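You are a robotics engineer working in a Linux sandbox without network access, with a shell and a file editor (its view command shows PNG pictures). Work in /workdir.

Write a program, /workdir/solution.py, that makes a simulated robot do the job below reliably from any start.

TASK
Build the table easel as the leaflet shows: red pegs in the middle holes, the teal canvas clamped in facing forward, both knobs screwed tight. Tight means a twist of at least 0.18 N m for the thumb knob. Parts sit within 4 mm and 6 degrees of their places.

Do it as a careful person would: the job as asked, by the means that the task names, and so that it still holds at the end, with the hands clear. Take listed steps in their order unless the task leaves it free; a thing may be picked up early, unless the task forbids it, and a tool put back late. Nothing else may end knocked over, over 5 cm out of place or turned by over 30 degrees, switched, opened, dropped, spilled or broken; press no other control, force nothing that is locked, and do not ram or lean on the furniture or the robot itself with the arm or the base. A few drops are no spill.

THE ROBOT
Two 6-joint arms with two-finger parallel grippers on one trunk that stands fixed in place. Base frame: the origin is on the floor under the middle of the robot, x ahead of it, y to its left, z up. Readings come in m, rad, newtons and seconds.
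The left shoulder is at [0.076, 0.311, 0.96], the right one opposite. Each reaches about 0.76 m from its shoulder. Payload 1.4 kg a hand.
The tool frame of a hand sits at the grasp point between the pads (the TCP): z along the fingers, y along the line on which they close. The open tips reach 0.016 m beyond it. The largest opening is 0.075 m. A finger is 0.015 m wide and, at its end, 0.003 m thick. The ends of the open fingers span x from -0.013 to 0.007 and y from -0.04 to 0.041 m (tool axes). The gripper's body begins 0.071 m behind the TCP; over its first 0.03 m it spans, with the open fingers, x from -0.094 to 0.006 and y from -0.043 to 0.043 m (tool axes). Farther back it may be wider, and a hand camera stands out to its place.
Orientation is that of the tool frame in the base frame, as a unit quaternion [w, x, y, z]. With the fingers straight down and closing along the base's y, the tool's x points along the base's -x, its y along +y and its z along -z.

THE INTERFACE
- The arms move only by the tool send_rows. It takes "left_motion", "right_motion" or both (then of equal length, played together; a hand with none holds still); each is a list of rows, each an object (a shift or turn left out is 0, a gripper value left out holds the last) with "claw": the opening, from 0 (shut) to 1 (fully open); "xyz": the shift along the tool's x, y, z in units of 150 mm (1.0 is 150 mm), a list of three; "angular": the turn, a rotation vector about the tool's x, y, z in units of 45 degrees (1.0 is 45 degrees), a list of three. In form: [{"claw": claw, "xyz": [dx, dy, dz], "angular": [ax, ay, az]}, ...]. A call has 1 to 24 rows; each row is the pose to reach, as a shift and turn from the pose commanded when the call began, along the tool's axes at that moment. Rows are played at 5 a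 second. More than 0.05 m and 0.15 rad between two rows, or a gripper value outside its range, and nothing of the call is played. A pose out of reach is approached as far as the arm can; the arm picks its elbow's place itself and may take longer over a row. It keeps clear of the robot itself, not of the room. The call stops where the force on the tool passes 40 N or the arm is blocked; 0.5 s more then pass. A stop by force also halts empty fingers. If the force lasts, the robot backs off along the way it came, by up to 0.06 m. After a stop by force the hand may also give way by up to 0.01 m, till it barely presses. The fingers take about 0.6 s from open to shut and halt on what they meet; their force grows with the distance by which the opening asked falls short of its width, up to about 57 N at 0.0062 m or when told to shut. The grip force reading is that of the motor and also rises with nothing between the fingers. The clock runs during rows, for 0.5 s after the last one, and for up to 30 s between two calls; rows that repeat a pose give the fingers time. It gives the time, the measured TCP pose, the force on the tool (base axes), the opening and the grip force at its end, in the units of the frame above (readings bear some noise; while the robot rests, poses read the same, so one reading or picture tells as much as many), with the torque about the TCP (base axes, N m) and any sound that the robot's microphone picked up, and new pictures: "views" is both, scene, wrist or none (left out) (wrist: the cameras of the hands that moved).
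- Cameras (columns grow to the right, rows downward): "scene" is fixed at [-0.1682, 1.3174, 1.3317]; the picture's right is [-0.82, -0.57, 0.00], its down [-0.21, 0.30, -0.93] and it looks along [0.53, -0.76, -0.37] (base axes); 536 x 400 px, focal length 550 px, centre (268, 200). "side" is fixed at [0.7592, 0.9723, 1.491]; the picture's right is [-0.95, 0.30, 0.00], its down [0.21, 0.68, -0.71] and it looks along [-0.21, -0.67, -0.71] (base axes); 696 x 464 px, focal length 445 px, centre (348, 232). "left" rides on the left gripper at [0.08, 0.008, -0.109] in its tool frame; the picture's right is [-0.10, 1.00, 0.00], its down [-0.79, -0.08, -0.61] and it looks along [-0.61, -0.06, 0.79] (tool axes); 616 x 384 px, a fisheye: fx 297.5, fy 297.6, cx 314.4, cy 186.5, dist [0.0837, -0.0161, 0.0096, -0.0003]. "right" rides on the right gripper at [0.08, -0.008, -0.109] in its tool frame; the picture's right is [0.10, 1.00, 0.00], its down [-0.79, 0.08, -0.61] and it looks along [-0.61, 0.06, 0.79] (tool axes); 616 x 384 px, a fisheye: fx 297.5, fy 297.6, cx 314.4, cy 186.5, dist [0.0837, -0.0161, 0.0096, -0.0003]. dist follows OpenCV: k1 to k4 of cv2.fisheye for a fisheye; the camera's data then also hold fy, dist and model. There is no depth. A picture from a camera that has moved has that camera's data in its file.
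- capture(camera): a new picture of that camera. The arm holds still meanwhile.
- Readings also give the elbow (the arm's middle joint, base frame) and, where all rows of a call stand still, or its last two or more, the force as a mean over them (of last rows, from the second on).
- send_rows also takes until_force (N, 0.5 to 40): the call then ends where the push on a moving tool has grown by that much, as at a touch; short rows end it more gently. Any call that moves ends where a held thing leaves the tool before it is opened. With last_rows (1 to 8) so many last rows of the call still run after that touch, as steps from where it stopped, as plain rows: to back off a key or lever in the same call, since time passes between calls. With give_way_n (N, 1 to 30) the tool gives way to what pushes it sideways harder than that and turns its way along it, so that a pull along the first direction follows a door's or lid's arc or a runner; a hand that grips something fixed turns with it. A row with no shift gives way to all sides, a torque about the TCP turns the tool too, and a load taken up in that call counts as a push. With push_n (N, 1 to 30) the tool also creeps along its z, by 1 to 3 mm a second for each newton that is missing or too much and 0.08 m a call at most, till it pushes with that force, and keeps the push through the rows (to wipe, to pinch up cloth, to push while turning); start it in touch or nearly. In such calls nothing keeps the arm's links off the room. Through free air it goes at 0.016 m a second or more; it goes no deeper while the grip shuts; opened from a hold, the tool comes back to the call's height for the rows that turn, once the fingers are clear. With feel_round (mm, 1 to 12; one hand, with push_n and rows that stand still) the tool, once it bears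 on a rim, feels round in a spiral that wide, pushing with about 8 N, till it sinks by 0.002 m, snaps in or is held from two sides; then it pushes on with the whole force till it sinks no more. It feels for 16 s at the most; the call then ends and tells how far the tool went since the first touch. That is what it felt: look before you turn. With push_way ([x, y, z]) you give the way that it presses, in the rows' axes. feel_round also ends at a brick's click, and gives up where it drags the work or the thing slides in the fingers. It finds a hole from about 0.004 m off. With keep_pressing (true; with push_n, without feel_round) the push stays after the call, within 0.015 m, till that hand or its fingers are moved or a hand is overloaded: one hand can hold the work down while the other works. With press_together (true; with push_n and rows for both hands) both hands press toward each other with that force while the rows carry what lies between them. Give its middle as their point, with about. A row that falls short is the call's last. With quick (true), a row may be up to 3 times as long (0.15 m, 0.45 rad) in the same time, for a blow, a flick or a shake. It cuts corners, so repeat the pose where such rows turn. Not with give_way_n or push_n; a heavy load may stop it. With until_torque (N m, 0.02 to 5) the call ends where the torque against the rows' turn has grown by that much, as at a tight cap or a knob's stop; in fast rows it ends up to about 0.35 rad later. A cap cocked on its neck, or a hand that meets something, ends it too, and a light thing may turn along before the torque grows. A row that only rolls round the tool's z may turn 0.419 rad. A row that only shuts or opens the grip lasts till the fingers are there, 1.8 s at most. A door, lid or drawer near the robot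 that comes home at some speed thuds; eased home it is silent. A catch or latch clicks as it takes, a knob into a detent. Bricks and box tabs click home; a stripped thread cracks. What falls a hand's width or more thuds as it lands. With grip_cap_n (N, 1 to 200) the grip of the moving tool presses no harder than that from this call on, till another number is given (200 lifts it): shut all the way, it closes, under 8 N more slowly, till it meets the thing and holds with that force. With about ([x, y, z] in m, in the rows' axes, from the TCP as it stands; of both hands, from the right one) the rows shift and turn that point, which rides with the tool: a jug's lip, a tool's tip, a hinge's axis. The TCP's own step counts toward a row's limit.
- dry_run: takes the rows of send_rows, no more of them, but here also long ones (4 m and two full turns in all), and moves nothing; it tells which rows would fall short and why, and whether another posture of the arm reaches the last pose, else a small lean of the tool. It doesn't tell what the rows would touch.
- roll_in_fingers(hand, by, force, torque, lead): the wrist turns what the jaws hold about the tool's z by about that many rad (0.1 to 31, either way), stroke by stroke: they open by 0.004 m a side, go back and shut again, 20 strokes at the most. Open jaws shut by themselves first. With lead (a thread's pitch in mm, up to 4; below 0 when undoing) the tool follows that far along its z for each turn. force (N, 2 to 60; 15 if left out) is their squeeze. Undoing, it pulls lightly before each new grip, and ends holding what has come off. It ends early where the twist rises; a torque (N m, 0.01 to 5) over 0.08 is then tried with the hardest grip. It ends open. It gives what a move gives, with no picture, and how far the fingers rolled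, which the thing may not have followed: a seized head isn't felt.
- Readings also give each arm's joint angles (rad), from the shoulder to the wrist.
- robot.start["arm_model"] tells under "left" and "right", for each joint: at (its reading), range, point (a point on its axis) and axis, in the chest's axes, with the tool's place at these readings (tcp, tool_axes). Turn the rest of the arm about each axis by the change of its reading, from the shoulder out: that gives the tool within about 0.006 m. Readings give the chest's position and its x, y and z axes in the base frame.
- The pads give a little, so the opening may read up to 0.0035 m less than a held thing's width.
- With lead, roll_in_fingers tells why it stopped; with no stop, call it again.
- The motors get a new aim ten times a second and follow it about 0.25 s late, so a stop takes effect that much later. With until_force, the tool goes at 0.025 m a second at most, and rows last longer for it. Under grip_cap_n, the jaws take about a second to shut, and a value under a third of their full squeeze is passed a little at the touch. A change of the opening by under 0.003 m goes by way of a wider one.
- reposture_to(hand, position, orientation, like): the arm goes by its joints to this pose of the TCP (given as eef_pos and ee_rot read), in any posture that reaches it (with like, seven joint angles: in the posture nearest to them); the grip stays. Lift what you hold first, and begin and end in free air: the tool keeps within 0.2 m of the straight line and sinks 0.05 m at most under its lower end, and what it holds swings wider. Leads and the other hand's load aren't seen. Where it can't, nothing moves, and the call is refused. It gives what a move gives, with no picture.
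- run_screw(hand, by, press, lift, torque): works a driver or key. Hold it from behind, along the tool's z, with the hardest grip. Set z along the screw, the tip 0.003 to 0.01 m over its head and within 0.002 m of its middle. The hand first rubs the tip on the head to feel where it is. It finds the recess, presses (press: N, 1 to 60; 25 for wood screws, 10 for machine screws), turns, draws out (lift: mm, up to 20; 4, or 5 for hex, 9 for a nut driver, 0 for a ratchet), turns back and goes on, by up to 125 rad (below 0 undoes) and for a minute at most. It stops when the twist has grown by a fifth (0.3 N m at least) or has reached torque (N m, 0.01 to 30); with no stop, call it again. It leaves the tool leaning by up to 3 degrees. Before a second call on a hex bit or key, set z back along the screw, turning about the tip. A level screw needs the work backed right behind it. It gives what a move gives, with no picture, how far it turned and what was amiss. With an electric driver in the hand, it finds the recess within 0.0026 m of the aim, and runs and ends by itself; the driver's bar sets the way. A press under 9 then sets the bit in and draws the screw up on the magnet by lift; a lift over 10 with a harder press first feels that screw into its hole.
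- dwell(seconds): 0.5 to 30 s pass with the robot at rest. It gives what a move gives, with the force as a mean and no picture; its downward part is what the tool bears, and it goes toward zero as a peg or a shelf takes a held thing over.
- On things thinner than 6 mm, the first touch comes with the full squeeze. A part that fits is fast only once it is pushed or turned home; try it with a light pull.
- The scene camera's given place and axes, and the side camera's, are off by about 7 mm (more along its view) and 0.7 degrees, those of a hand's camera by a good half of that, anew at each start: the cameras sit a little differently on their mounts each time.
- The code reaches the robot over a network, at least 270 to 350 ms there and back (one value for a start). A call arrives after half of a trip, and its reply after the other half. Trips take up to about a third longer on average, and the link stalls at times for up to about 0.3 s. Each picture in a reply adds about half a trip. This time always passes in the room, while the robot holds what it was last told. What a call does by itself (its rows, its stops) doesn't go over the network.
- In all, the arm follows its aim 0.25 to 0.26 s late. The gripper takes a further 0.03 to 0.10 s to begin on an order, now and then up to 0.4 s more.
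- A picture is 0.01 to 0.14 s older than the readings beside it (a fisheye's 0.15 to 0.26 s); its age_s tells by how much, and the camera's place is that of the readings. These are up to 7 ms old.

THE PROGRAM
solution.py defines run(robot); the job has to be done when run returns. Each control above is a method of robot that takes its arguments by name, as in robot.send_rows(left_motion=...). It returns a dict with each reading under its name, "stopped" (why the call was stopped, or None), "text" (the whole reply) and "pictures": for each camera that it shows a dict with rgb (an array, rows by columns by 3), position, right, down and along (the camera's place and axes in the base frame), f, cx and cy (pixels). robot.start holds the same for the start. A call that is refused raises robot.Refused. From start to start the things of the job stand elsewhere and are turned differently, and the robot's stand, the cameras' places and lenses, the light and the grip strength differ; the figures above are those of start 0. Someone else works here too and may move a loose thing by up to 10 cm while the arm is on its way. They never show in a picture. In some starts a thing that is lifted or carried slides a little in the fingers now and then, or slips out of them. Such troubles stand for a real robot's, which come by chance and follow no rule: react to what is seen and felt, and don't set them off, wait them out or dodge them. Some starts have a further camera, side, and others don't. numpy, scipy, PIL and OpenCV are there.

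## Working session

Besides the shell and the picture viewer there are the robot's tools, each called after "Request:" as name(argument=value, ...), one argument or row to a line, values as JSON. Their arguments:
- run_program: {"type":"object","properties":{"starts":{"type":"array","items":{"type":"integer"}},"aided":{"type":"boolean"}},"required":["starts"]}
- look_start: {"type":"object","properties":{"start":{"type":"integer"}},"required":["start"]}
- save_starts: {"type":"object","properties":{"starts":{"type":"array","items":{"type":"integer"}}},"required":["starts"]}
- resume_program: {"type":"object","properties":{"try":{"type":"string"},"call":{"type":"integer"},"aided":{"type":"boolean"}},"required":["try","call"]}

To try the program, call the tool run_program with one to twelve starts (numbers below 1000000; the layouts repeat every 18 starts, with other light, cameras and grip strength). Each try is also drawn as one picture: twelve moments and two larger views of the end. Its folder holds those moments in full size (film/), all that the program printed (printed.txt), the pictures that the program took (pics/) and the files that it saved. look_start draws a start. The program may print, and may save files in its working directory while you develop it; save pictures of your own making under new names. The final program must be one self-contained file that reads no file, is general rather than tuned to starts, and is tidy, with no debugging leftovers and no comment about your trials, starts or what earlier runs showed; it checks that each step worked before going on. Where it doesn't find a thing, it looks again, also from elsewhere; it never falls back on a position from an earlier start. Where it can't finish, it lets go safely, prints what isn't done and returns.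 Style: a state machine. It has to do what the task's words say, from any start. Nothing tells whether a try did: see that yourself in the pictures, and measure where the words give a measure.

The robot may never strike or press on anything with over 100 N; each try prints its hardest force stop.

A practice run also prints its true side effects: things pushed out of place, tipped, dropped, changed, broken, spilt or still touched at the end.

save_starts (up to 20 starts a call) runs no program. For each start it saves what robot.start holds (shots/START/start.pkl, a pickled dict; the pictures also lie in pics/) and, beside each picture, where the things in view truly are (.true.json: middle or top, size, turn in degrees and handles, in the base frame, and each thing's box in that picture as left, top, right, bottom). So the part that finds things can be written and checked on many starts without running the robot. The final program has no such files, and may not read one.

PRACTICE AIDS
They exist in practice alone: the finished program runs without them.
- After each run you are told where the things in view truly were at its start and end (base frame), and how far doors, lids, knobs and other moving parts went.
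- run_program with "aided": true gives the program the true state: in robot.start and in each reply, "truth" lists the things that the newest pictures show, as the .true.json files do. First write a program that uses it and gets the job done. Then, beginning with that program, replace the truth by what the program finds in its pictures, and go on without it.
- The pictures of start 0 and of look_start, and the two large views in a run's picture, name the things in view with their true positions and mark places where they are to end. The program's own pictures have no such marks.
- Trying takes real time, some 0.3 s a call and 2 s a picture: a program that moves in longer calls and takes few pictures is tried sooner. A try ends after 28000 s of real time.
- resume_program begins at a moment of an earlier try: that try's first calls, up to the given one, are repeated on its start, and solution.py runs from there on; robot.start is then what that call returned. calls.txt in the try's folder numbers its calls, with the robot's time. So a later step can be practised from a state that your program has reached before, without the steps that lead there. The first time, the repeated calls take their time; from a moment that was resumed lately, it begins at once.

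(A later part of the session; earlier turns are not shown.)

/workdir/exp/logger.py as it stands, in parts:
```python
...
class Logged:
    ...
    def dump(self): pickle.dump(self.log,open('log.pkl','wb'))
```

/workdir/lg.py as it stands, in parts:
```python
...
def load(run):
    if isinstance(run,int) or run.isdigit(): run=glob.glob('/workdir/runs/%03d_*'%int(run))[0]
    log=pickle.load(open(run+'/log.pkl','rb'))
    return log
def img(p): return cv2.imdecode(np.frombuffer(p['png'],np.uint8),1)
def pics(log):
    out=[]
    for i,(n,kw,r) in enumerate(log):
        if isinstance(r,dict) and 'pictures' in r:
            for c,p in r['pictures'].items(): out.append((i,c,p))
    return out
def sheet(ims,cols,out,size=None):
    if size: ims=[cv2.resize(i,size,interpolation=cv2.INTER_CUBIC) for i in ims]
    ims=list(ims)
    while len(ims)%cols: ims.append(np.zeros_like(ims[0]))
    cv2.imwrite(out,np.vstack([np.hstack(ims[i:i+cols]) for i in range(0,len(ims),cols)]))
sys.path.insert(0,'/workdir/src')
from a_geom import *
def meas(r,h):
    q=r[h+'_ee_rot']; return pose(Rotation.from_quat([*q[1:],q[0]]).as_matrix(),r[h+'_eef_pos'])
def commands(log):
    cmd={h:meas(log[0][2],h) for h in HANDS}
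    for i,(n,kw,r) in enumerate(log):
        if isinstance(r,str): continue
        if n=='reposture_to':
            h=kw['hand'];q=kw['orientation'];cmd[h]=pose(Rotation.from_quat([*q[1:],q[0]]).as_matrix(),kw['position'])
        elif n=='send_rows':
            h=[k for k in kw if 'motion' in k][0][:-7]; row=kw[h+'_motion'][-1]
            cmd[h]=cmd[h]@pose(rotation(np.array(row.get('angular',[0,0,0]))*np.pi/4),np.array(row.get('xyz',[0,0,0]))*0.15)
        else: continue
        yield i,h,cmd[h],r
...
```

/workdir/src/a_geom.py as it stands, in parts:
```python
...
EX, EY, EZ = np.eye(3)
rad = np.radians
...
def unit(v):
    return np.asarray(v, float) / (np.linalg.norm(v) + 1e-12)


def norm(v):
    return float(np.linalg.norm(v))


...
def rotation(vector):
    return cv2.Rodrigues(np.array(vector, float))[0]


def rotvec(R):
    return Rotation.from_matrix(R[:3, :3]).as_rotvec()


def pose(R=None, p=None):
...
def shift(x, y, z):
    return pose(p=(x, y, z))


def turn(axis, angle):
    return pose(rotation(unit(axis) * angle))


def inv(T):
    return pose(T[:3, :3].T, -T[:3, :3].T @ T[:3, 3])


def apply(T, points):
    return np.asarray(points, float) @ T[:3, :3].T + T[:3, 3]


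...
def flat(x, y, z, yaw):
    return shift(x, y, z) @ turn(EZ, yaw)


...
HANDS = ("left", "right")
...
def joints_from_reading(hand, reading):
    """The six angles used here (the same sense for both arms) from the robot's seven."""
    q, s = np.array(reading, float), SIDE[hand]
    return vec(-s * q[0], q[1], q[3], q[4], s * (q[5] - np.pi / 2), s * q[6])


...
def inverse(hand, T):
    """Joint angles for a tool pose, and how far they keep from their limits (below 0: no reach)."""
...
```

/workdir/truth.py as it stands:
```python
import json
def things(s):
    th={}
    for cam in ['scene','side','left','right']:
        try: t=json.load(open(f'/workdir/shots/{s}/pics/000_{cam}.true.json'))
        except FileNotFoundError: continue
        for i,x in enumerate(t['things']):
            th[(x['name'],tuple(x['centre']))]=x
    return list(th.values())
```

View /workdir/tmp/a.png

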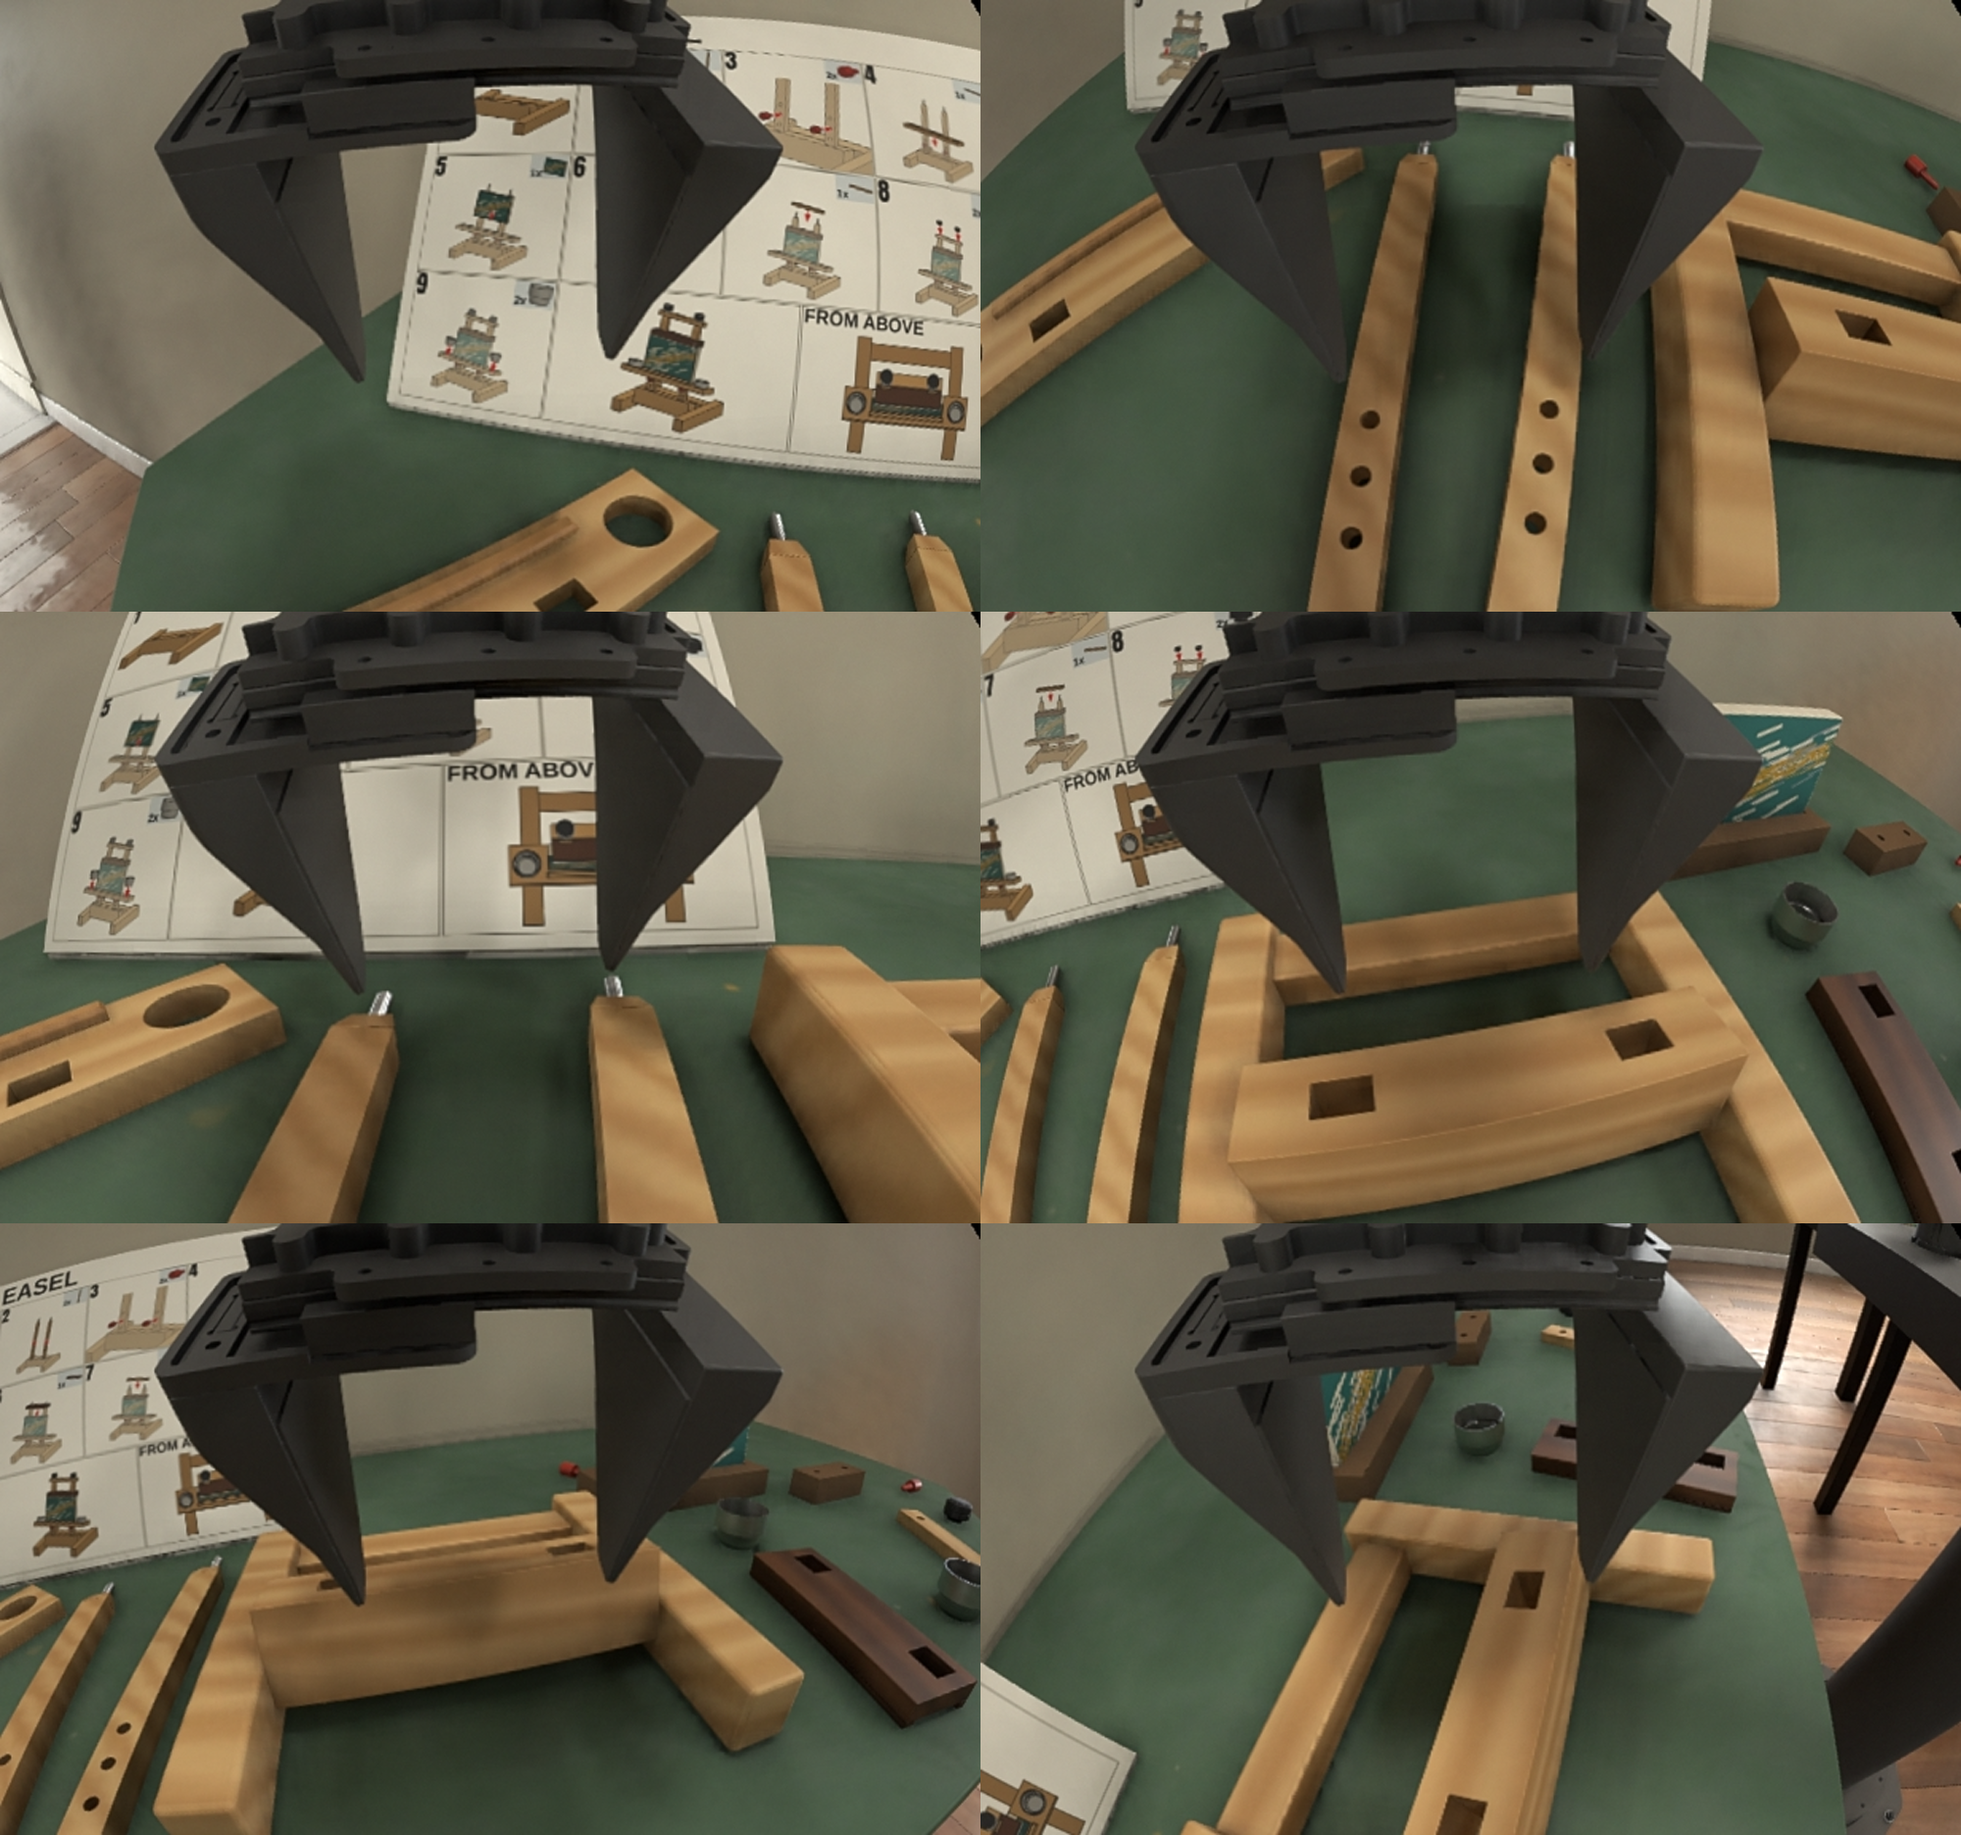

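```bash
cd /workdir; cat >> lg.py <<'EOF'
def plot(series,w=220,h=220,title=''):
    im=np.full((h,w,3),255,np.uint8)
    X=np.concatenate([np.asarray(s[0],float) for s in series]);Y=np.concatenate([np.asarray(s[1],float) for s in series])
    x0,x1,y0,y1=X.min(),X.max()+1e-9,Y.min(),Y.max()+1e-9
    cols=[(200,0,0),(0,0,220),(0,150,0),(0,0,0),(200,0,200),(0,160,200)]
    for k,(x,y) in enumerate(series):
        p=np.c_[10+(np.asarray(x)-x0)/(x1-x0)*(w-20),h-10-(np.asarray(y)-y0)/(y1-y0)*(h-30)].astype(np.int32)
        cv2.polylines(im,[p],False,cols[k%6],1,cv2.LINE_AA)
        for q in p: cv2.circle(im,tuple(map(int,q)),1,cols[k%6],-1)
    cv2.putText(im,'%s y %.1f..%.1f'%(title,y0,y1),(2,12),0,0.4,(0,0,0))
    cv2.rectangle(im,(0,0),(w-1,h-1),(180,180,180))
    return im
EOF
python3 - <<'EOF'
from lg import *
log=load(4)
D={'left':[],'right':[]}
for i,h,c,r in commands(log):
    if i<113: D[h].append(np.r_[inverse(h,c)[0],inverse(h,meas(r,h))[0],joints_from_reading(h,r[h+'_joint angles']),c[:3,3],meas(r,h)[:3,3]])
ims=[]
for k,h in enumerate(D):
    d=np.array(D[h])[:55]; d=d[:, :]*1e3; t=np.arange(len(d))
    for j in range(6): ims.append(plot([(t,d[:,j]-d[0,j]),(t,d[:,6+j]-d[0,j])],title='q%d'%j))
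    for j in range(3): ims.append(plot([(t,d[:,18+j]-d[0,18+j]),(t,d[:,21+j]-d[0,18+j])],title='xyz'[j]))
sheet(ims,6,'tmp/p.png')
EOF
```

```text
(no output)
```

View /workdir/tmp/p.png

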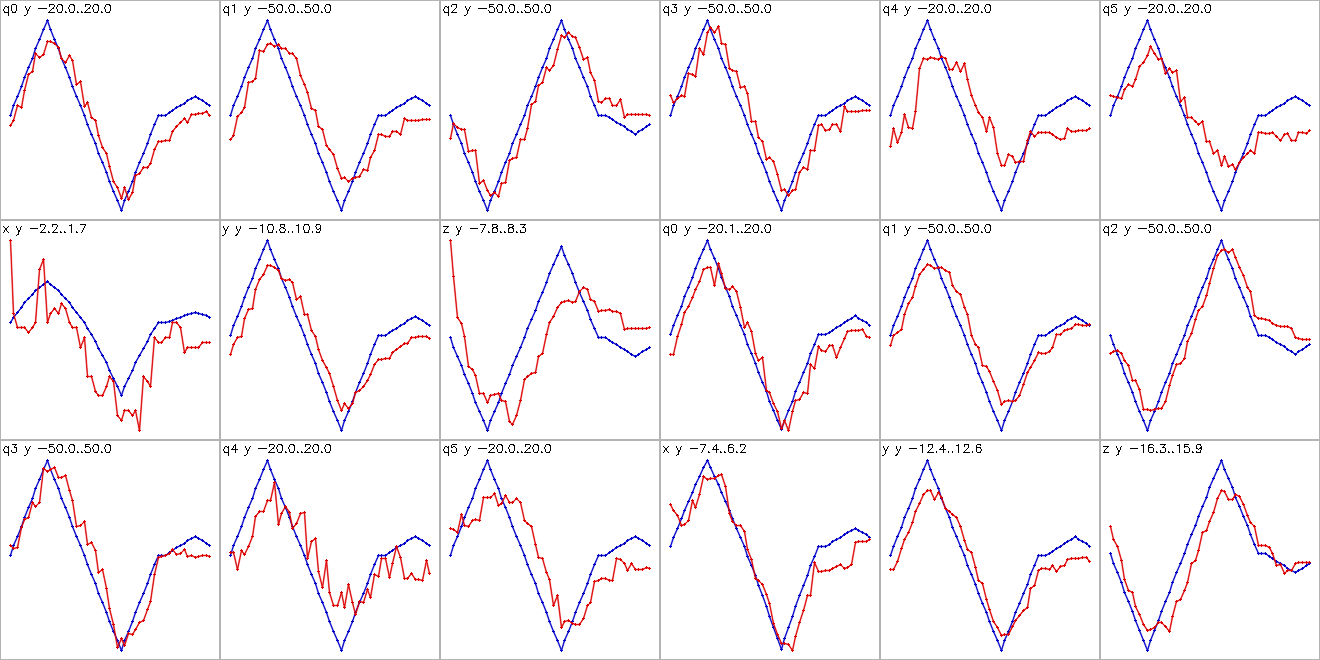

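```bash
cd /workdir; cat > src/b_shapes.py <<'EOF'
from a_geom import *
from scipy.spatial import ConvexHull

# ---------------------------------------------------------------- shapes: convex solids and their edges

EDGE_STEP = 0.0015


class Solid:
    """A convex solid given by its corners."""

    def __init__(self, corners):
        self.corners = np.array(corners, float)
        hull = ConvexHull(self.corners)
        _, first, face = np.unique(np.round(hull.equations, 5) + 0.0, axis=0,
                                   return_index=True, return_inverse=True)
        self.planes, face = hull.equations[first], face.ravel()
        self.middle = self.corners.mean(0)
        self.radius = np.linalg.norm(self.corners - self.middle, axis=1).max()
        self.edges = []
        for i, (simplex, neighbours) in enumerate(zip(hull.simplices, hull.neighbors)):
            for k, j in enumerate(neighbours):
                if j > i and face[i] != face[j]:
                    a, b = self.corners[np.delete(simplex, k)]
                    self.edges.append((a, b, self.planes[face[i], :3], self.planes[face[j], :3]))

    def depth(self, points):
        """About how far the points lie outside (below 0: inside)."""
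        return (points @ self.planes[:, :3].T + self.planes[:, 3]).max(-1)

    def hides(self, eye, points, grown):
        """Which points this solid, grown by so much, hides from the eye."""
        rays = points - eye
        length = np.linalg.norm(rays, axis=1)
        toward = self.middle - eye
        along = np.clip(rays @ toward / length, 0, length)
        near = np.flatnonzero(toward @ toward - 2 * along * (rays @ toward / length) + along ** 2
                              < (self.radius + 2 * abs(grown)) ** 2)
        hidden = np.zeros(len(points), bool)
        if len(near):
            start = self.planes[:, :3] @ eye + self.planes[:, 3] - grown
            slope = rays[near] @ self.planes[:, :3].T
            slope[np.abs(slope) < 1e-12] = 1e-12
            t = -start / slope
            enter = np.where(slope < 0, t, 0.0).max(1)
            hidden[near] = enter < np.minimum(np.where(slope > 0, t, 1.0).min(1), 1.0)
        return hidden


def box(x0, x1, y0, y1, z0, z1):
    return np.array([(x, y, z) for x in (x0, x1) for y in (y0, y1) for z in (z0, z1)], float)


def slab(width, depth, z0, z1, x=0.0, y=0.0):
    return box(x - width / 2, x + width / 2, y - depth / 2, y + depth / 2, z0, z1)


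def circle(radius, z, x=0.0, y=0.0, sides=20):
    a = np.arange(sides) * 2 * np.pi / sides
    radius = radius * 2 / (1 + np.cos(np.pi / sides))
    return np.column_stack([x + radius * np.cos(a), y + radius * np.sin(a), np.full(sides, z)])


def turned(*profile):
    """A solid of revolution about z from (radius, z) pairs."""
    return np.vstack([circle(r, z) for r, z in profile])


def oblong(width, depth, z, x=0.0, y=0.0):
    return np.array([(x + a * width / 2, y + b * depth / 2, z)
                     for a, b in ((-1, -1), (1, -1), (1, 1), (-1, 1))])


class Shape:
    """Convex solids, plus the rims of holes as (outline, normal of the face that they lie in)."""

    def __init__(self, solids, rims=(), crease=rad(40), counts=None):
        self.solids = [Solid(corners) for corners in solids]
        self.corners = np.vstack([s.corners for s in self.solids])
        self.middle = (self.corners.min(0) + self.corners.max(0)) / 2
        self.radius = np.linalg.norm(self.corners - self.middle, axis=1).max()
        lines = [(a, b, n1, n2, n1 @ n2 < np.cos(crease), False)
                 for s in self.solids for a, b, n1, n2 in s.edges]
        for outline, normal in rims:
            lines += [(a, b, normal, normal, True, True)
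                      for a, b in zip(outline, np.roll(outline, -1, 0))]
        rows = []
        for k, (a, b, n1, n2, sharp, rim) in enumerate(lines):
            n = counts[k] if counts else max(1, int(round(norm(b - a) / EDGE_STEP)))
            for s in (np.arange(n) + 0.5) / n:
                rows.append(np.r_[a + s * (b - a), unit(b - a), n1, n2, sharp, rim, norm(b - a) / n])
        rows = np.array(rows)
        self.points, self.tangents = rows[:, 0:3], rows[:, 3:6]
        self.normals = rows[:, 6:9], rows[:, 9:12]
        self.sharp, self.rim, self.spacing = rows[:, 12] > 0, rows[:, 13] > 0, rows[:, 14]
        self.lots = np.arange(len(rows)) * 0.6180339887 % 1.0

    def depth(self, points):
        return np.min([s.depth(points) for s in self.solids], axis=0)

    def hides(self, eye, points, grown=0.0):
        hidden = np.zeros(len(points), bool)
        for solid in self.solids:
            hidden |= solid.hides(eye, points, grown)
        return hidden
EOF
cat > cad.py <<'EOF'
# offline tools for measuring the parts
import sys; sys.path.insert(0,'/workdir/src')
from b_shapes import *
from lg import *
from truth import things
class Cam:
    def __init__(s,p):
        s.f=p['f'];s.fy=p.get('fy',p['f']);s.cx=p['cx'];s.cy=p['cy'];s.dist=p.get('dist')
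        R=np.column_stack([p['right'],p['down'],p['along']]);u,_,vt=np.linalg.svd(R)
        s.T=pose(u@vt,p['position']); s.T0=s.T.copy()
        s.bgr=img(p) if 'png' in p else p['rgb'][:,:,::-1].copy()
    def proj(s,P):
        if s.dist is None: return np.column_stack([s.cx+s.f*P[:,0]/P[:,2],s.cy+s.fy*P[:,1]/P[:,2]])
        r=np.hypot(P[:,0],P[:,1])+1e-12;t=np.arctan2(r,P[:,2]);t2=t*t;k=s.dist
        d=t*(1+t2*(k[0]+t2*(k[1]+t2*(k[2]+t2*k[3]))))/r
        return np.column_stack([s.cx+s.f*d*P[:,0],s.cy+s.fy*d*P[:,1]])
    def world(s,P): return s.proj(apply(inv(s.T),P))
    def rays(s,uv):
        uv=np.atleast_2d(np.array(uv,float));x=(uv[:,0]-s.cx)/s.f;y=(uv[:,1]-s.cy)/s.fy
        if s.dist is None: return np.column_stack([x,y,np.ones(len(x))])
        d=np.hypot(x,y)+1e-12;t=d.copy();k=s.dist
        for _ in range(12): t2=t*t;t=d/(1+t2*(k[0]+t2*(k[1]+t2*(k[2]+t2*k[3]))))
        return np.column_stack([np.sin(t)*x/d,np.sin(t)*y/d,np.cos(t)])
    def on_plane(s,uv,z):
        r=s.rays(uv)@s.T[:3,:3].T; return s.T[:3,3]+r*((z-s.T[2,3])/r[:,2:3])
def ortho(c,x0,x1,y0,y1,z,res=0.0005):
    X,Y=np.meshgrid(np.arange(x1,x0,-res),np.arange(y1,y0,-res),indexing='ij')
    uv=c.world(np.column_stack([X.ravel(),Y.ravel(),np.full(X.size,z)])).astype(np.float32)
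    return cv2.remap(c.bgr,uv[:,0].reshape(X.shape),uv[:,1].reshape(X.shape),cv2.INTER_CUBIC)
def visible(shape,eye):
    v=eye-shape.points; f1=(v*shape.normals[0]).sum(1)>0; f2=(v*shape.normals[1]).sum(1)>0
    ok=np.where(shape.sharp,f1|f2,f1!=f2); idx=np.flatnonzero(ok)
    return idx[~shape.hides(eye,shape.points[idx],-0.0003)]
def draw(c,items,s=2,box=None):
    im=cv2.resize(c.bgr,None,fx=s,fy=s,interpolation=cv2.INTER_CUBIC)
    for shape,T in items:
        A=inv(c.T)@T; idx=visible(shape,inv(A)[:3,3]); P=apply(A,shape.points[idx]); P=P[P[:,2]>0.01]
        for u in (c.proj(P)+0.5)*s-0.5:
            if 0<=u[0]<im.shape[1] and 0<=u[1]<im.shape[0]: cv2.circle(im,(int(round(u[0])),int(round(u[1]))),1 if s>2.5 else 0,(255,255,0),-1)
    if box: im=im[int(box[1]*s):int(box[3]*s),int(box[0]*s):int(box[2]*s)]
    return im
def grid(c,box,s):
    im=cv2.resize(c.bgr,None,fx=s,fy=s,interpolation=cv2.INTER_CUBIC)[box[1]*s:box[3]*s,box[0]*s:box[2]*s].copy()
    im=(255*(im/255.)**0.7).astype(np.uint8)
    for x in range(-(-box[0]//20)*20,box[2],20):
        for y in range(-(-box[1]//20)*20,box[3],20): cv2.drawMarker(im,(int((x+.5-box[0])*s),int((y+.5-box[1])*s)),(255,255,0),0,5)
        cv2.putText(im,str(x),(int((x-box[0])*s)-10,12),0,0.4,(0,255,255))
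    for y in range(-(-box[1]//20)*20,box[3],20): cv2.putText(im,str(y),(0,int((y-box[1])*s)+5),0,0.4,(0,255,255))
    return im
EOF
cat > cadp.py <<'EOF'
from cad import *
P0=dict(
 sk_w=28,sk_h=32,sk_r=2, rb_y=78,rb_d=28,rb_z0=6,rb_z1=26,
 lean=12, cb_y=-10,cb_z=55,cb_d=36,cb_h=46,cb_w=180, m_x=50,m_w=21,m_d=15,m_y=0,
 u_len=250,u_ch=10,u_cw=15,u_cd=10,u_sr=3,u_h0=75,u_dh=18,u_hr=3.4,
 l_h=14,l_hy=12,l_hw=22,l_hd=16,l_cx=106,l_cy=0,l_cr=17,l_lw=150,l_ly=-20,l_ld=5,l_lh=20,
 c_hy=10,c_hw=22,c_hd=16,c_z0=4,c_ld=5,
 r_hr=3.8)
def shapes(P):
    p=type('P',(),{k:v*1e-3 for k,v in P.items()})
    S={}
    B=shift(0,p.cb_y,p.cb_z)@turn(EX,-rad(P['lean']))
    sk=[np.vstack([slab(p.sk_w,0.205-2*p.sk_r*0,0,p.sk_h,x=s*(0.113-p.sk_w/2))]) for s in (-1,1)]
    S['easel foot']=([*sk,slab(0.226-2*p.sk_w+0.004,p.rb_d,p.rb_z0,p.rb_z1,y=p.rb_y),apply(B,slab(p.cb_w,p.cb_d,-p.cb_h,0))],
        [(apply(B,oblong(p.m_w,p.m_d,0,s*p.m_x,p.m_y)),B[:3,2]) for s in (-1,1)])
    X=turn(EX,np.pi/2)
    S['easel upright']=([slab(0.02,0.014,0,p.u_len-p.u_ch),np.vstack([oblong(0.02,0.014,p.u_len-p.u_ch),oblong(p.u_cw,p.u_cd,p.u_len)]),turned((p.u_sr,p.u_len),(p.u_sr,0.267))],
        [(apply(shift(0,0,p.u_h0+k*p.u_dh)@X,circle(p.u_hr,s*0.007,sides=12)),-s*EY) for s in (-1,1) for k in (-1,0,1)])
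    S['easel ledge']=([slab(0.262,0.058,0,p.l_h),slab(p.l_lw,p.l_ld,p.l_h,p.l_lh,y=p.l_ly)],
        [(oblong(p.l_hw,p.l_hd,p.l_h,s*p.m_x,p.l_hy),EZ) for s in (-1,1)]+[(circle(p.l_cr,p.l_h,s*p.l_cx,p.l_cy,32),EZ) for s in (-1,1)])
    S['canvas clamp']=([slab(0.14,0.048,p.c_z0,0.017),slab(0.14,p.c_ld,0,p.c_z0,y=-0.024+p.c_ld/2)],[(oblong(p.c_hw,p.c_hd,0.017,s*p.m_x,p.c_hy),EZ) for s in (-1,1)])
    S['head rail']=([slab(0.14,0.022,0,0.012)],[(circle(p.r_hr,0.012,s*p.m_x,0,12),EZ) for s in (-1,1)])
    S['peg block']=([slab(0.084,0.032,0,0.026)],[])
    S['canvas block']=([slab(0.176,0.06,0,0.026)],[])
    S['teal canvas']=([slab(0.152,0.016,0,0.102)],[])
    return S
def true_pose(x):
    c=x['centre'];y=rad(x['yaw'])
    if x['name']=='easel upright': return flat(c[0],c[1],0.747,y)@turn(EX,-np.pi/2)@shift(0,0,-0.1335)
    return flat(c[0],c[1],x['foot_top_z'][0],y)
EOF
python3 - <<'EOF'
from cadp import *
P={i:p for i,c,p in pics(load(3))}
S={k:Shape(*v) for k,v in shapes(P0).items()}
items=[(S[x['name']],true_pose(x)) for x in things(0) if x['name'] in S]
sheet([cv2.rotate(draw(Cam(P[i]),items,1.5),cv2.ROTATE_180) for i in (2,25,29,39)],2,'tmp/a.png')
EOF
```

```text
(no output)
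```

View /workdir/tmp/a.png

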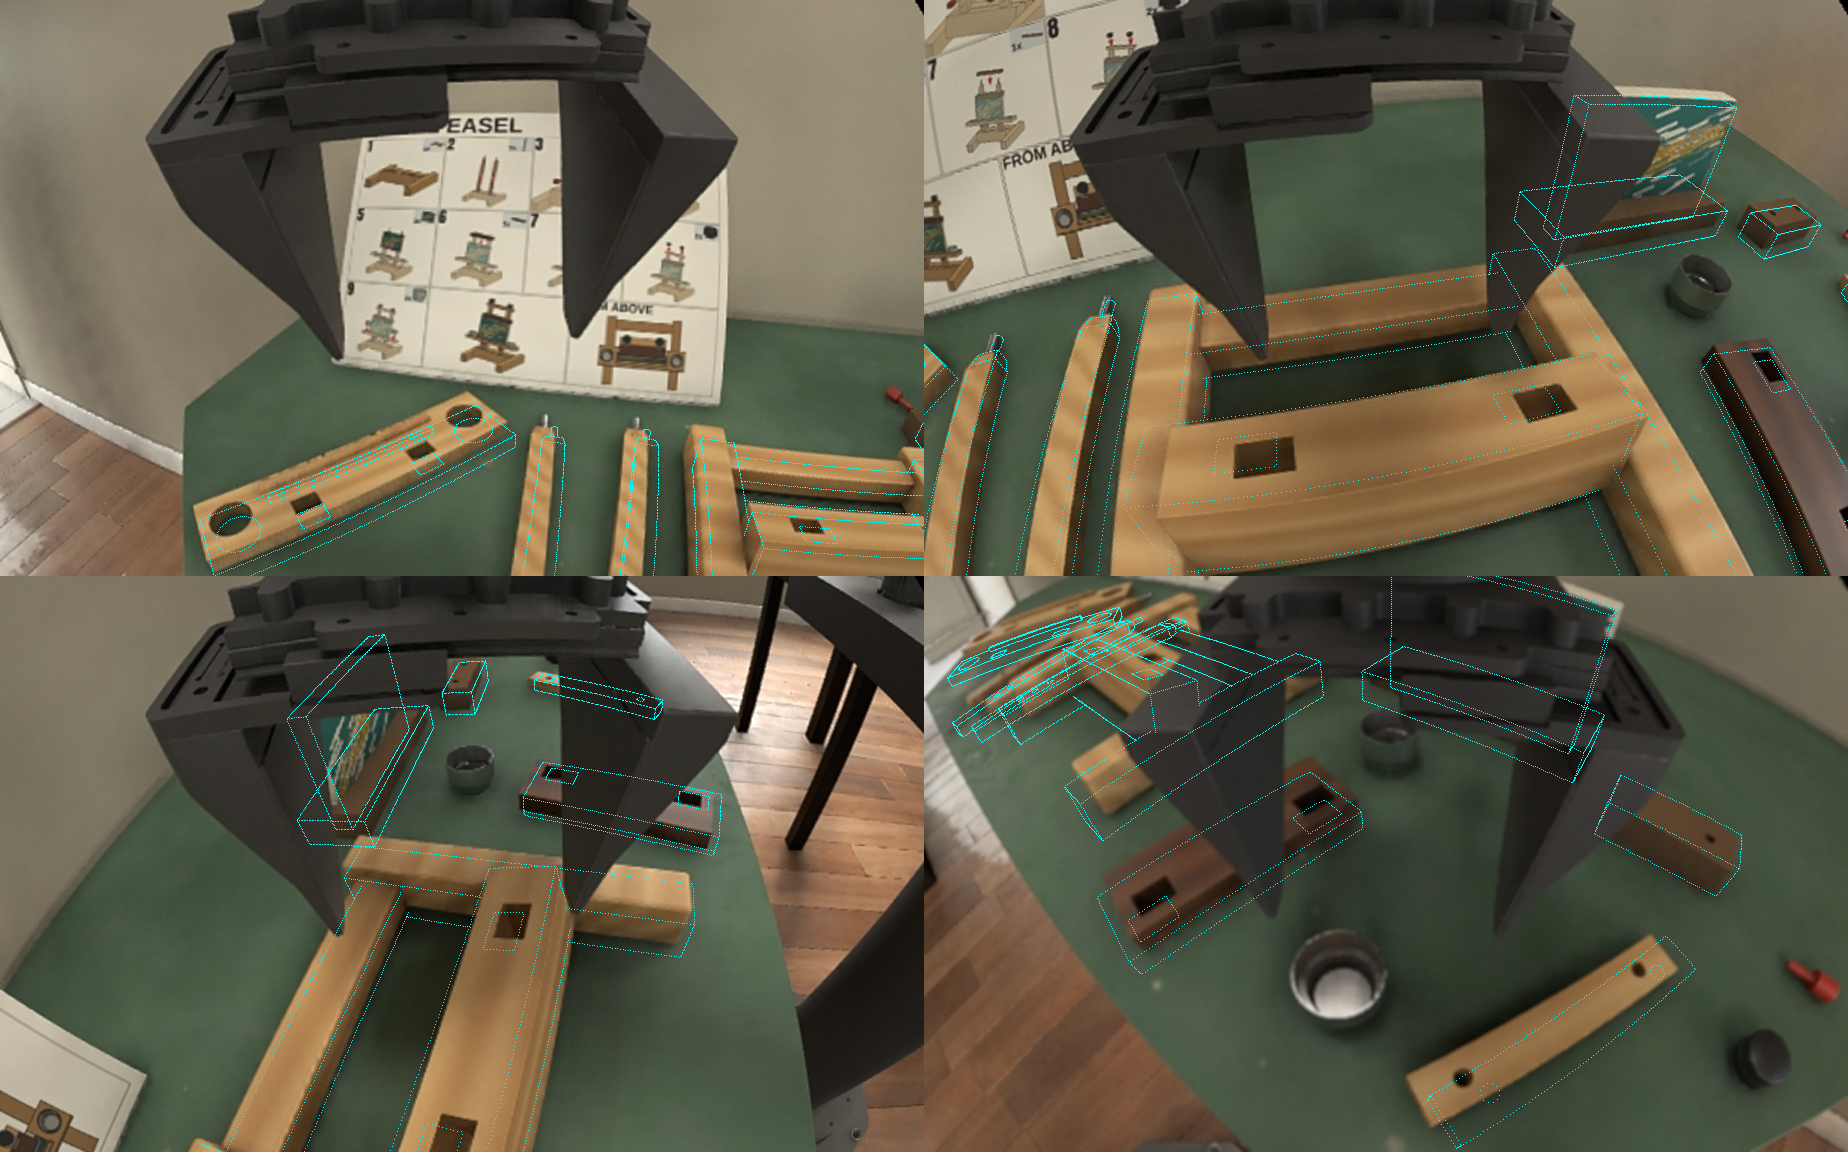

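```bash
cd /workdir; cat > bundle.py <<'EOF'
from cad import *
import scipy.sparse as sp
class PShape(Shape):
    def __init__(s,solids,rims):
        Shape.__init__(s,solids,rims)
        V=PShape.verts((solids,rims)); ia=[];ib=[];fr=[]
        off=0;lines=[]
        for so in s.solids:
            for a,b,_,_ in so.edges:
                lines.append((off+np.argmin(np.linalg.norm(so.corners-a,axis=1)),off+np.argmin(np.linalg.norm(so.corners-b,axis=1))))
            off+=len(so.corners)
        for o,_ in rims:
            for k in range(len(o)): lines.append((off+k,off+(k+1)%len(o)))
            off+=len(o)
        for a,b in lines:
            n=max(1,int(round(norm(V[b]-V[a])/EDGE_STEP)))
            for t in (np.arange(n)+.5)/n: ia.append(a);ib.append(b);fr.append(t)
        s.ia,s.ib,s.fr=np.array(ia),np.array(ib),np.array(fr)[:,None]
    @staticmethod
    def verts(d): return np.vstack(list(d[0])+[o for o,_ in d[1]])
    def at(s,V): return V[s.ia]*(1-s.fr)+V[s.ib]*s.fr
def prep(c):
    c.im=cv2.GaussianBlur(np.sqrt(c.bgr.astype(np.float32)/255+0.02),(0,0),0.6)
def search(c,uv,n,R):
    s=np.arange(-R-1,R+1.01,0.5); t=np.column_stack([-n[:,1],n[:,0]]); prof=0
    for k in (-1,0,1):
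        Q=(uv[:,None]+k*t[:,None]+s[None,:,None]*n[:,None]).astype(np.float32)
        prof=prof+cv2.remap(c.im,Q[...,0],Q[...,1],cv2.INTER_CUBIC,borderMode=cv2.BORDER_REPLICATE)/3
    g=np.linalg.norm(prof[:,2:]-prof[:,:-2],axis=2); s=s[1:-1]
    pk=(g[:,1:-1]>=g[:,:-2])&(g[:,1:-1]>g[:,2:])
    sc=np.where(pk,np.minimum(g[:,1:-1],0.06)*np.exp(-0.5*(s[1:-1]/(R*0.6))**2),0); k=sc.argmax(1)+1; i=np.arange(len(k))
    a,b,d=g[i,k-1],g[i,k],g[i,k+1]; off=s[k]+0.25*(a-d)/np.minimum(a-2*b+d,-1e-9)
    return np.clip(off,-R,R),np.where(sc.max(1)>0,np.clip((b-0.008)/0.04,0,1),0)
def twist(v): return pose(rotation(v[3:]),v[:3])
def bundle(cams,objs,shapes,P,free,Rs,camprior=(0.01,0.05),objprior=(0.0004,0.006),pprior=3.0,verbose=True):
    """objs: list of dict(name,T,T0,dof)"""
    P=dict(P); P00=dict(P)
    for R in Rs:
        D=shapes(P); S={k:PShape(*v) for k,v in D.items()}
        dP={k:[] for k in S}
        for f in free:
            D2=shapes({**P,f:P[f]+0.01})
            for k in S: dP[k].append((S[k].at(PShape.verts(D2[k]))-S[k].points)/0.01)
        dP={k:np.array(v).reshape(len(free),len(S[k].points),3) for k,v in dP.items()}
        nc,no,nf=len(cams),len(objs),len(free); N=6*nc+6*no+nf
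        blocks=[]
        for ci,c in enumerate(cams):
            for oi,o in enumerate(objs):
                if 'only' in o and ci not in o['only']: continue
                sh=S[o['name']]; A=inv(c.T)@o['T']@(o['pre'](c) if 'pre' in o else np.eye(4)); idx=visible(sh,inv(A)[:3,3])
                Pc=apply(A,sh.points[idx]); uv=c.proj(Pc); h,w=c.bgr.shape[:2]
                ok=(Pc[:,2]>0.02)&(uv[:,0]>4)&(uv[:,0]<w-5)&(uv[:,1]>4)&(uv[:,1]<h-5)
                idx,Pc,uv=idx[ok],Pc[ok],uv[ok]
                if getattr(c,'mask',None) is not None:
                    ok=~c.mask[uv[:,1].astype(int),uv[:,0].astype(int)]; idx,Pc,uv=idx[ok],Pc[ok],uv[ok]
                for oj,o2 in enumerate(objs):
                    if o2 is not o and len(idx) and not ('only' in o2 and ci not in o2['only']):
                        B=inv(o2['T']@(o2['pre'](c) if 'pre' in o2 else np.eye(4)))@c.T; ok=~S[o2['name']].hides(B[:3,3],apply(B,Pc),0.0005); idx,Pc,uv=idx[ok],Pc[ok],uv[ok]
                if len(idx)<3: continue
                t=(c.proj(Pc+1e-5*sh.tangents[idx]@A[:3,:3].T)-uv)/1e-5; L=np.linalg.norm(t,axis=1); t/=L[:,None]; n=np.column_stack([-t[:,1],t[:,0]])
                off,wt=search(c,uv,n,R); wt=wt*np.minimum(L*sh.spacing[idx]/3,1)
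                G=np.column_stack([((c.proj(Pc+1e-5*e)-uv)*n).sum(1)/1e-5 for e in np.eye(3)])
                Go=G@A[:3,:3]
                J=np.hstack([-G,-np.cross(Pc,G),Go,np.cross(sh.points[idx],Go),np.einsum('fnk,nk->nf',dP[o['name']][:,idx],Go)])
                cols=np.r_[6*ci+np.arange(6),6*nc+6*oi+np.arange(6),6*nc+6*no+np.arange(nf)]
                blocks.append((cols,J,off,wt,ci,oi))
        H0=np.zeros(N);g0=np.zeros(N)
        for ci,c in enumerate(cams):
            E=inv(c.T)@c.T0; w=1/np.repeat(camprior,3)**2; H0[6*ci:6*ci+6]=w; g0[6*ci:6*ci+6]=w*np.r_[E[:3,3],rotvec(E)]
        for oi,o in enumerate(objs):
            E=inv(o['T'])@o['T0']; w=1/np.array(o['sig'])**2; k=6*nc+6*oi; H0[k:k+6]=w; g0[k:k+6]=w*np.r_[E[:3,3],rotvec(E)]
        H0[N-nf:]=1/pprior**2; g0[N-nf:]=[(P00[f]-P[f])/pprior**2 for f in free]
        x=np.zeros(N)
        for sc in (R*0.6,R*0.3,R*0.2,R*0.15):
            H=np.diag(H0);g=g0.copy(); sc=max(sc,0.4)
            for cols,J,off,wt,_,_ in blocks:
                r=off-J@x[cols]; w=wt/(1+(r/sc)**2)**2/max(sc,0.7)**2*0.3
                H[np.ix_(cols,cols)]+=J.T@(J*w[:,None]); g[cols]+=J.T@(w*off)
            x=np.linalg.solve(H,g)
        for ci,c in enumerate(cams): c.T=c.T@twist(x[6*ci:6*ci+6])
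        for oi,o in enumerate(objs): o['T']=o['T']@twist(x[6*nc+6*oi:6*nc+6*oi+6])
        for k,f in enumerate(free): P[f]+=x[N-nf+k]
        r=np.concatenate([b[2]-b[1]@x[b[0]] for b in blocks]);w=np.concatenate([b[3] for b in blocks])
        for ci,c in enumerate(cams):
            bb=[b for b in blocks if b[4]==ci]
            c.q=sum((b[3]*(np.abs(b[2]-b[1]@x[b[0]])<0.7)).sum() for b in bb)/max(1e-9,sum(b[3].sum() for b in bb)); c.n=sum(b[3].sum() for b in bb)
        if verbose: print('R',R,'n %.0f'%w.sum(),'median |r| %.2f'%np.median(np.abs(r[w>0.3])),'inl %.2f'%((w*(np.abs(r)<0.7)).sum()/w.sum()))
    sd=np.sqrt(np.diag(np.linalg.inv(H)))
    for ci,c in enumerate(cams): c.sd=sd[6*ci:6*ci+6]
    return P,dict(zip(free,sd[N-nf:]))
def static_mask(cams):
    a=np.array([c.bgr for c in cams],np.float32); mx=np.percentile(a.max(3),90,axis=0); ch=np.percentile(a.max(3)-a.min(3),90,axis=0)
    m=((ch<16)&(mx<120)).astype(np.uint8); m=cv2.morphologyEx(m,cv2.MORPH_CLOSE,np.ones((7,7)))
    return cv2.dilate(m,np.ones((9,9)))>0
EOF
cat > t3.py <<'EOF'
from bundle import *
from cadp import *
import pickle
allp=pics(load(3))
cams=[]
for h in HANDS:
    cs=[]
    for i,c,p in allp:
        if c==h and i<48: k=Cam(p);k.i=i;k.h=h;prep(k);cs.append(k)
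    m=static_mask(cs)
    for k in cs: k.mask=m
    cams+=[k for k in cs if k.i not in (4,7,9,11)]
P=dict(P0,cb_w=170,m_x=48)
objs=[dict(name=x['name'],T=true_pose(x),T0=true_pose(x),sig=[4e-4,4e-4,1e-4,1e-3,1e-3,6e-3] if x['name']!='easel upright' else [4e-4,1e-4,4e-4,1e-3,6e-3,1e-3]) for x in things(0) if x['name'] in shapes(P)]
# coarse start: the camera's turn that brings most edges to strong gradients
S={k:Shape(*v) for k,v in shapes(P).items()}
import itertools
for c in cams:
    lab=c.im; gx=cv2.Sobel(lab,cv2.CV_32F,1,0);gy=cv2.Sobel(lab,cv2.CV_32F,0,1); g=np.minimum(np.sqrt((gx**2+gy**2).sum(2)),0.4); g[c.mask]=0
    g=cv2.GaussianBlur(g,(0,0),1.5); g=g-cv2.GaussianBlur(g,(0,0),8)
    Pc=np.vstack([apply(inv(c.T)@o['T'],S[o['name']].points[visible(S[o['name']],(inv(o['T'])@c.T)[:3,3])]) for o in objs]);Pc=Pc[Pc[:,2]>0.02][::3]
    best=[]
    for v in itertools.product(rad(np.arange(-4,4.1,0.6)),repeat=3):
        uv=c.proj(Pc@rotation(v)).astype(np.float32); best.append((cv2.remap(g,uv[:,0:1],uv[:,1:2],1).sum(),v))
    c.T=c.T@pose(rotation(max(best)[1]))
bundle(cams,objs,shapes,P,[],[8,6,5,4])
free=[k for k in P if k not in ('sk_r',)]
P,sd=bundle(cams,objs,shapes,P,free,[8,8,6,6,5,4,4,3,3,2,2])
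print({k:round(float(v),1) for k,v in P.items()})
for c in cams:
    E=inv(c.T0)@c.T; print(c.h,c.i,'%.2f %d'%(c.q,c.n),(c.T[:3,3]-c.T0[:3,3])*1e3,np.degrees(rotvec(E)))
pickle.dump((P,cams,objs),open('tmp/b1.pkl','wb'))
S={k:Shape(*v) for k,v in shapes(P).items()}
items=[(S[o['name']],o['T']) for o in objs]
C={c.i:c for c in cams}
sheet([cv2.rotate(draw(C[i],items,1.6),cv2.ROTATE_180) for i in (17,25,27,41)],2,'tmp/a.png')
EOF
time python3 t3.py
```

```text
R 8 n 21528 median |r| 0.65 inl 0.52
R 6 n 21640 median |r| 0.53 inl 0.58
R 5 n 21517 median |r| 0.51 inl 0.59
R 4 n 21187 median |r| 0.48 inl 0.61
R 8 n 22150 median |r| 0.27 inl 0.75
R 8 n 22055 median |r| 0.25 inl 0.77
R 6 n 21963 median |r| 0.23 inl 0.79
R 6 n 22075 median |r| 0.22 inl 0.79
R 5 n 21925 median |r| 0.21 inl 0.80
R 4 n 21786 median |r| 0.21 inl 0.81
R 4 n 21817 median |r| 0.20 inl 0.82
R 3 n 21597 median |r| 0.20 inl 0.83
R 3 n 21615 median |r| 0.20 inl 0.83
R 2 n 21134 median |r| 0.18 inl 0.85
R 2 n 21058 median |r| 0.18 inl 0.85
{'sk_w': 27.9, 'sk_h': 34.2, 'sk_r': 2.0, 'rb_y': 77.6, 'rb_d': 29.6, 'rb_z0': 6.9, 'rb_z1': 26.9, 'lean': 11.7, 'cb_y': -13.2, 'cb_z': 54.8, 'cb_d': 38.1, 'cb_h': 43.8, 'cb_w': 169.8, 'm_x': 50.0, 'm_w': 20.2, 'm_d': 14.2, 'm_y': 0.1, 'u_len': 245.9, 'u_ch': 5.1, 'u_cw': 13.1, 'u_cd': 7.0, 'u_sr': 1.2, 'u_h0': 70.2, 'u_dh': 19.9, 'u_hr': 3.3, 'l_h': 13.4, 'l_hy': 13.9, 'l_hw': 21.3, 'l_hd': 14.8, 'l_cx': 106.1, 'l_cy': -1.0, 'l_cr': 16.4, 'l_lw': 152.6, 'l_ly': -17.2, 'l_ld': 0.0, 'l_lh': 22.8, 'c_hy': 8.6, 'c_hw': 20.8, 'c_hd': 14.2, 'c_z0': 1.3, 'c_ld': 5.0, 'r_hr': 3.6}
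left 0 0.85 924 [   2.9    2.0   -2.8] [  -0.1   -2.6   -0.7]
left 2 0.86 1013 [  -1.2    1.9   -0.3] [   1.7   -1.4   -0.3]
left 13 0.85 433 [  -1.3   -0.1   -1.8] [   2.1   -1.6   -0.3]
left 15 0.97 1056 [  -1.2    2.0   -0.7] [   2.0   -1.4   -0.4]
left 17 0.87 917 [  -2.8   -0.7   -2.0] [   2.4   -1.8   -0.5]
left 19 0.82 1480 [   2.5    4.2    0.9] [   1.5   -1.7   -0.2]
left 21 0.85 717 [  -0.2    5.1   -1.1] [   2.0   -1.3   -0.3]
left 23 0.93 1302 [   2.0    6.9    0.8] [   1.6   -1.3    0.1]
left 25 0.92 1654 [   4.3    7.6    1.0] [   1.7   -1.2    0.2]
left 27 0.89 1524 [   2.6    6.9   -0.2] [   1.7   -1.1    0.4]
left 29 0.91 804 [   7.0    5.8   -1.9] [  -0.0   -1.9   -0.5]
left 31 0.92 1356 [   0.1    3.9    1.1] [   1.9    0.3    1.6]
left 33 0.68 778 [  -9.4    8.9   -3.7] [  -0.1    0.5    1.7]
left 35 0.89 1534 [   1.4    2.5    1.1] [   1.6   -1.7   -0.0]
right 0 0.77 906 [   3.1   -3.4    6.0] [   2.2    0.2   -3.0]
right 37 0.79 1069 [   5.2   -2.9    7.6] [   2.9    1.7   -2.3]
right 39 0.74 1115 [   6.5   -6.9    8.8] [   3.3    1.5   -2.0]
right 41 0.59 588 [   3.4    2.7    4.5] [   5.0    1.9   -1.9]
right 43 0.85 937 [   5.5   -3.6    8.4] [   3.0    1.9   -2.1]
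right 45 0.86 500 [   1.8   -2.2    8.2] [   3.1    2.1   -2.1]
right 47 0.77 439 [  -0.1   -3.3    8.7] [   3.6    2.6   -1.9]
real	1m13.726s
user	1m12.494s
sys	0m0.900s
```

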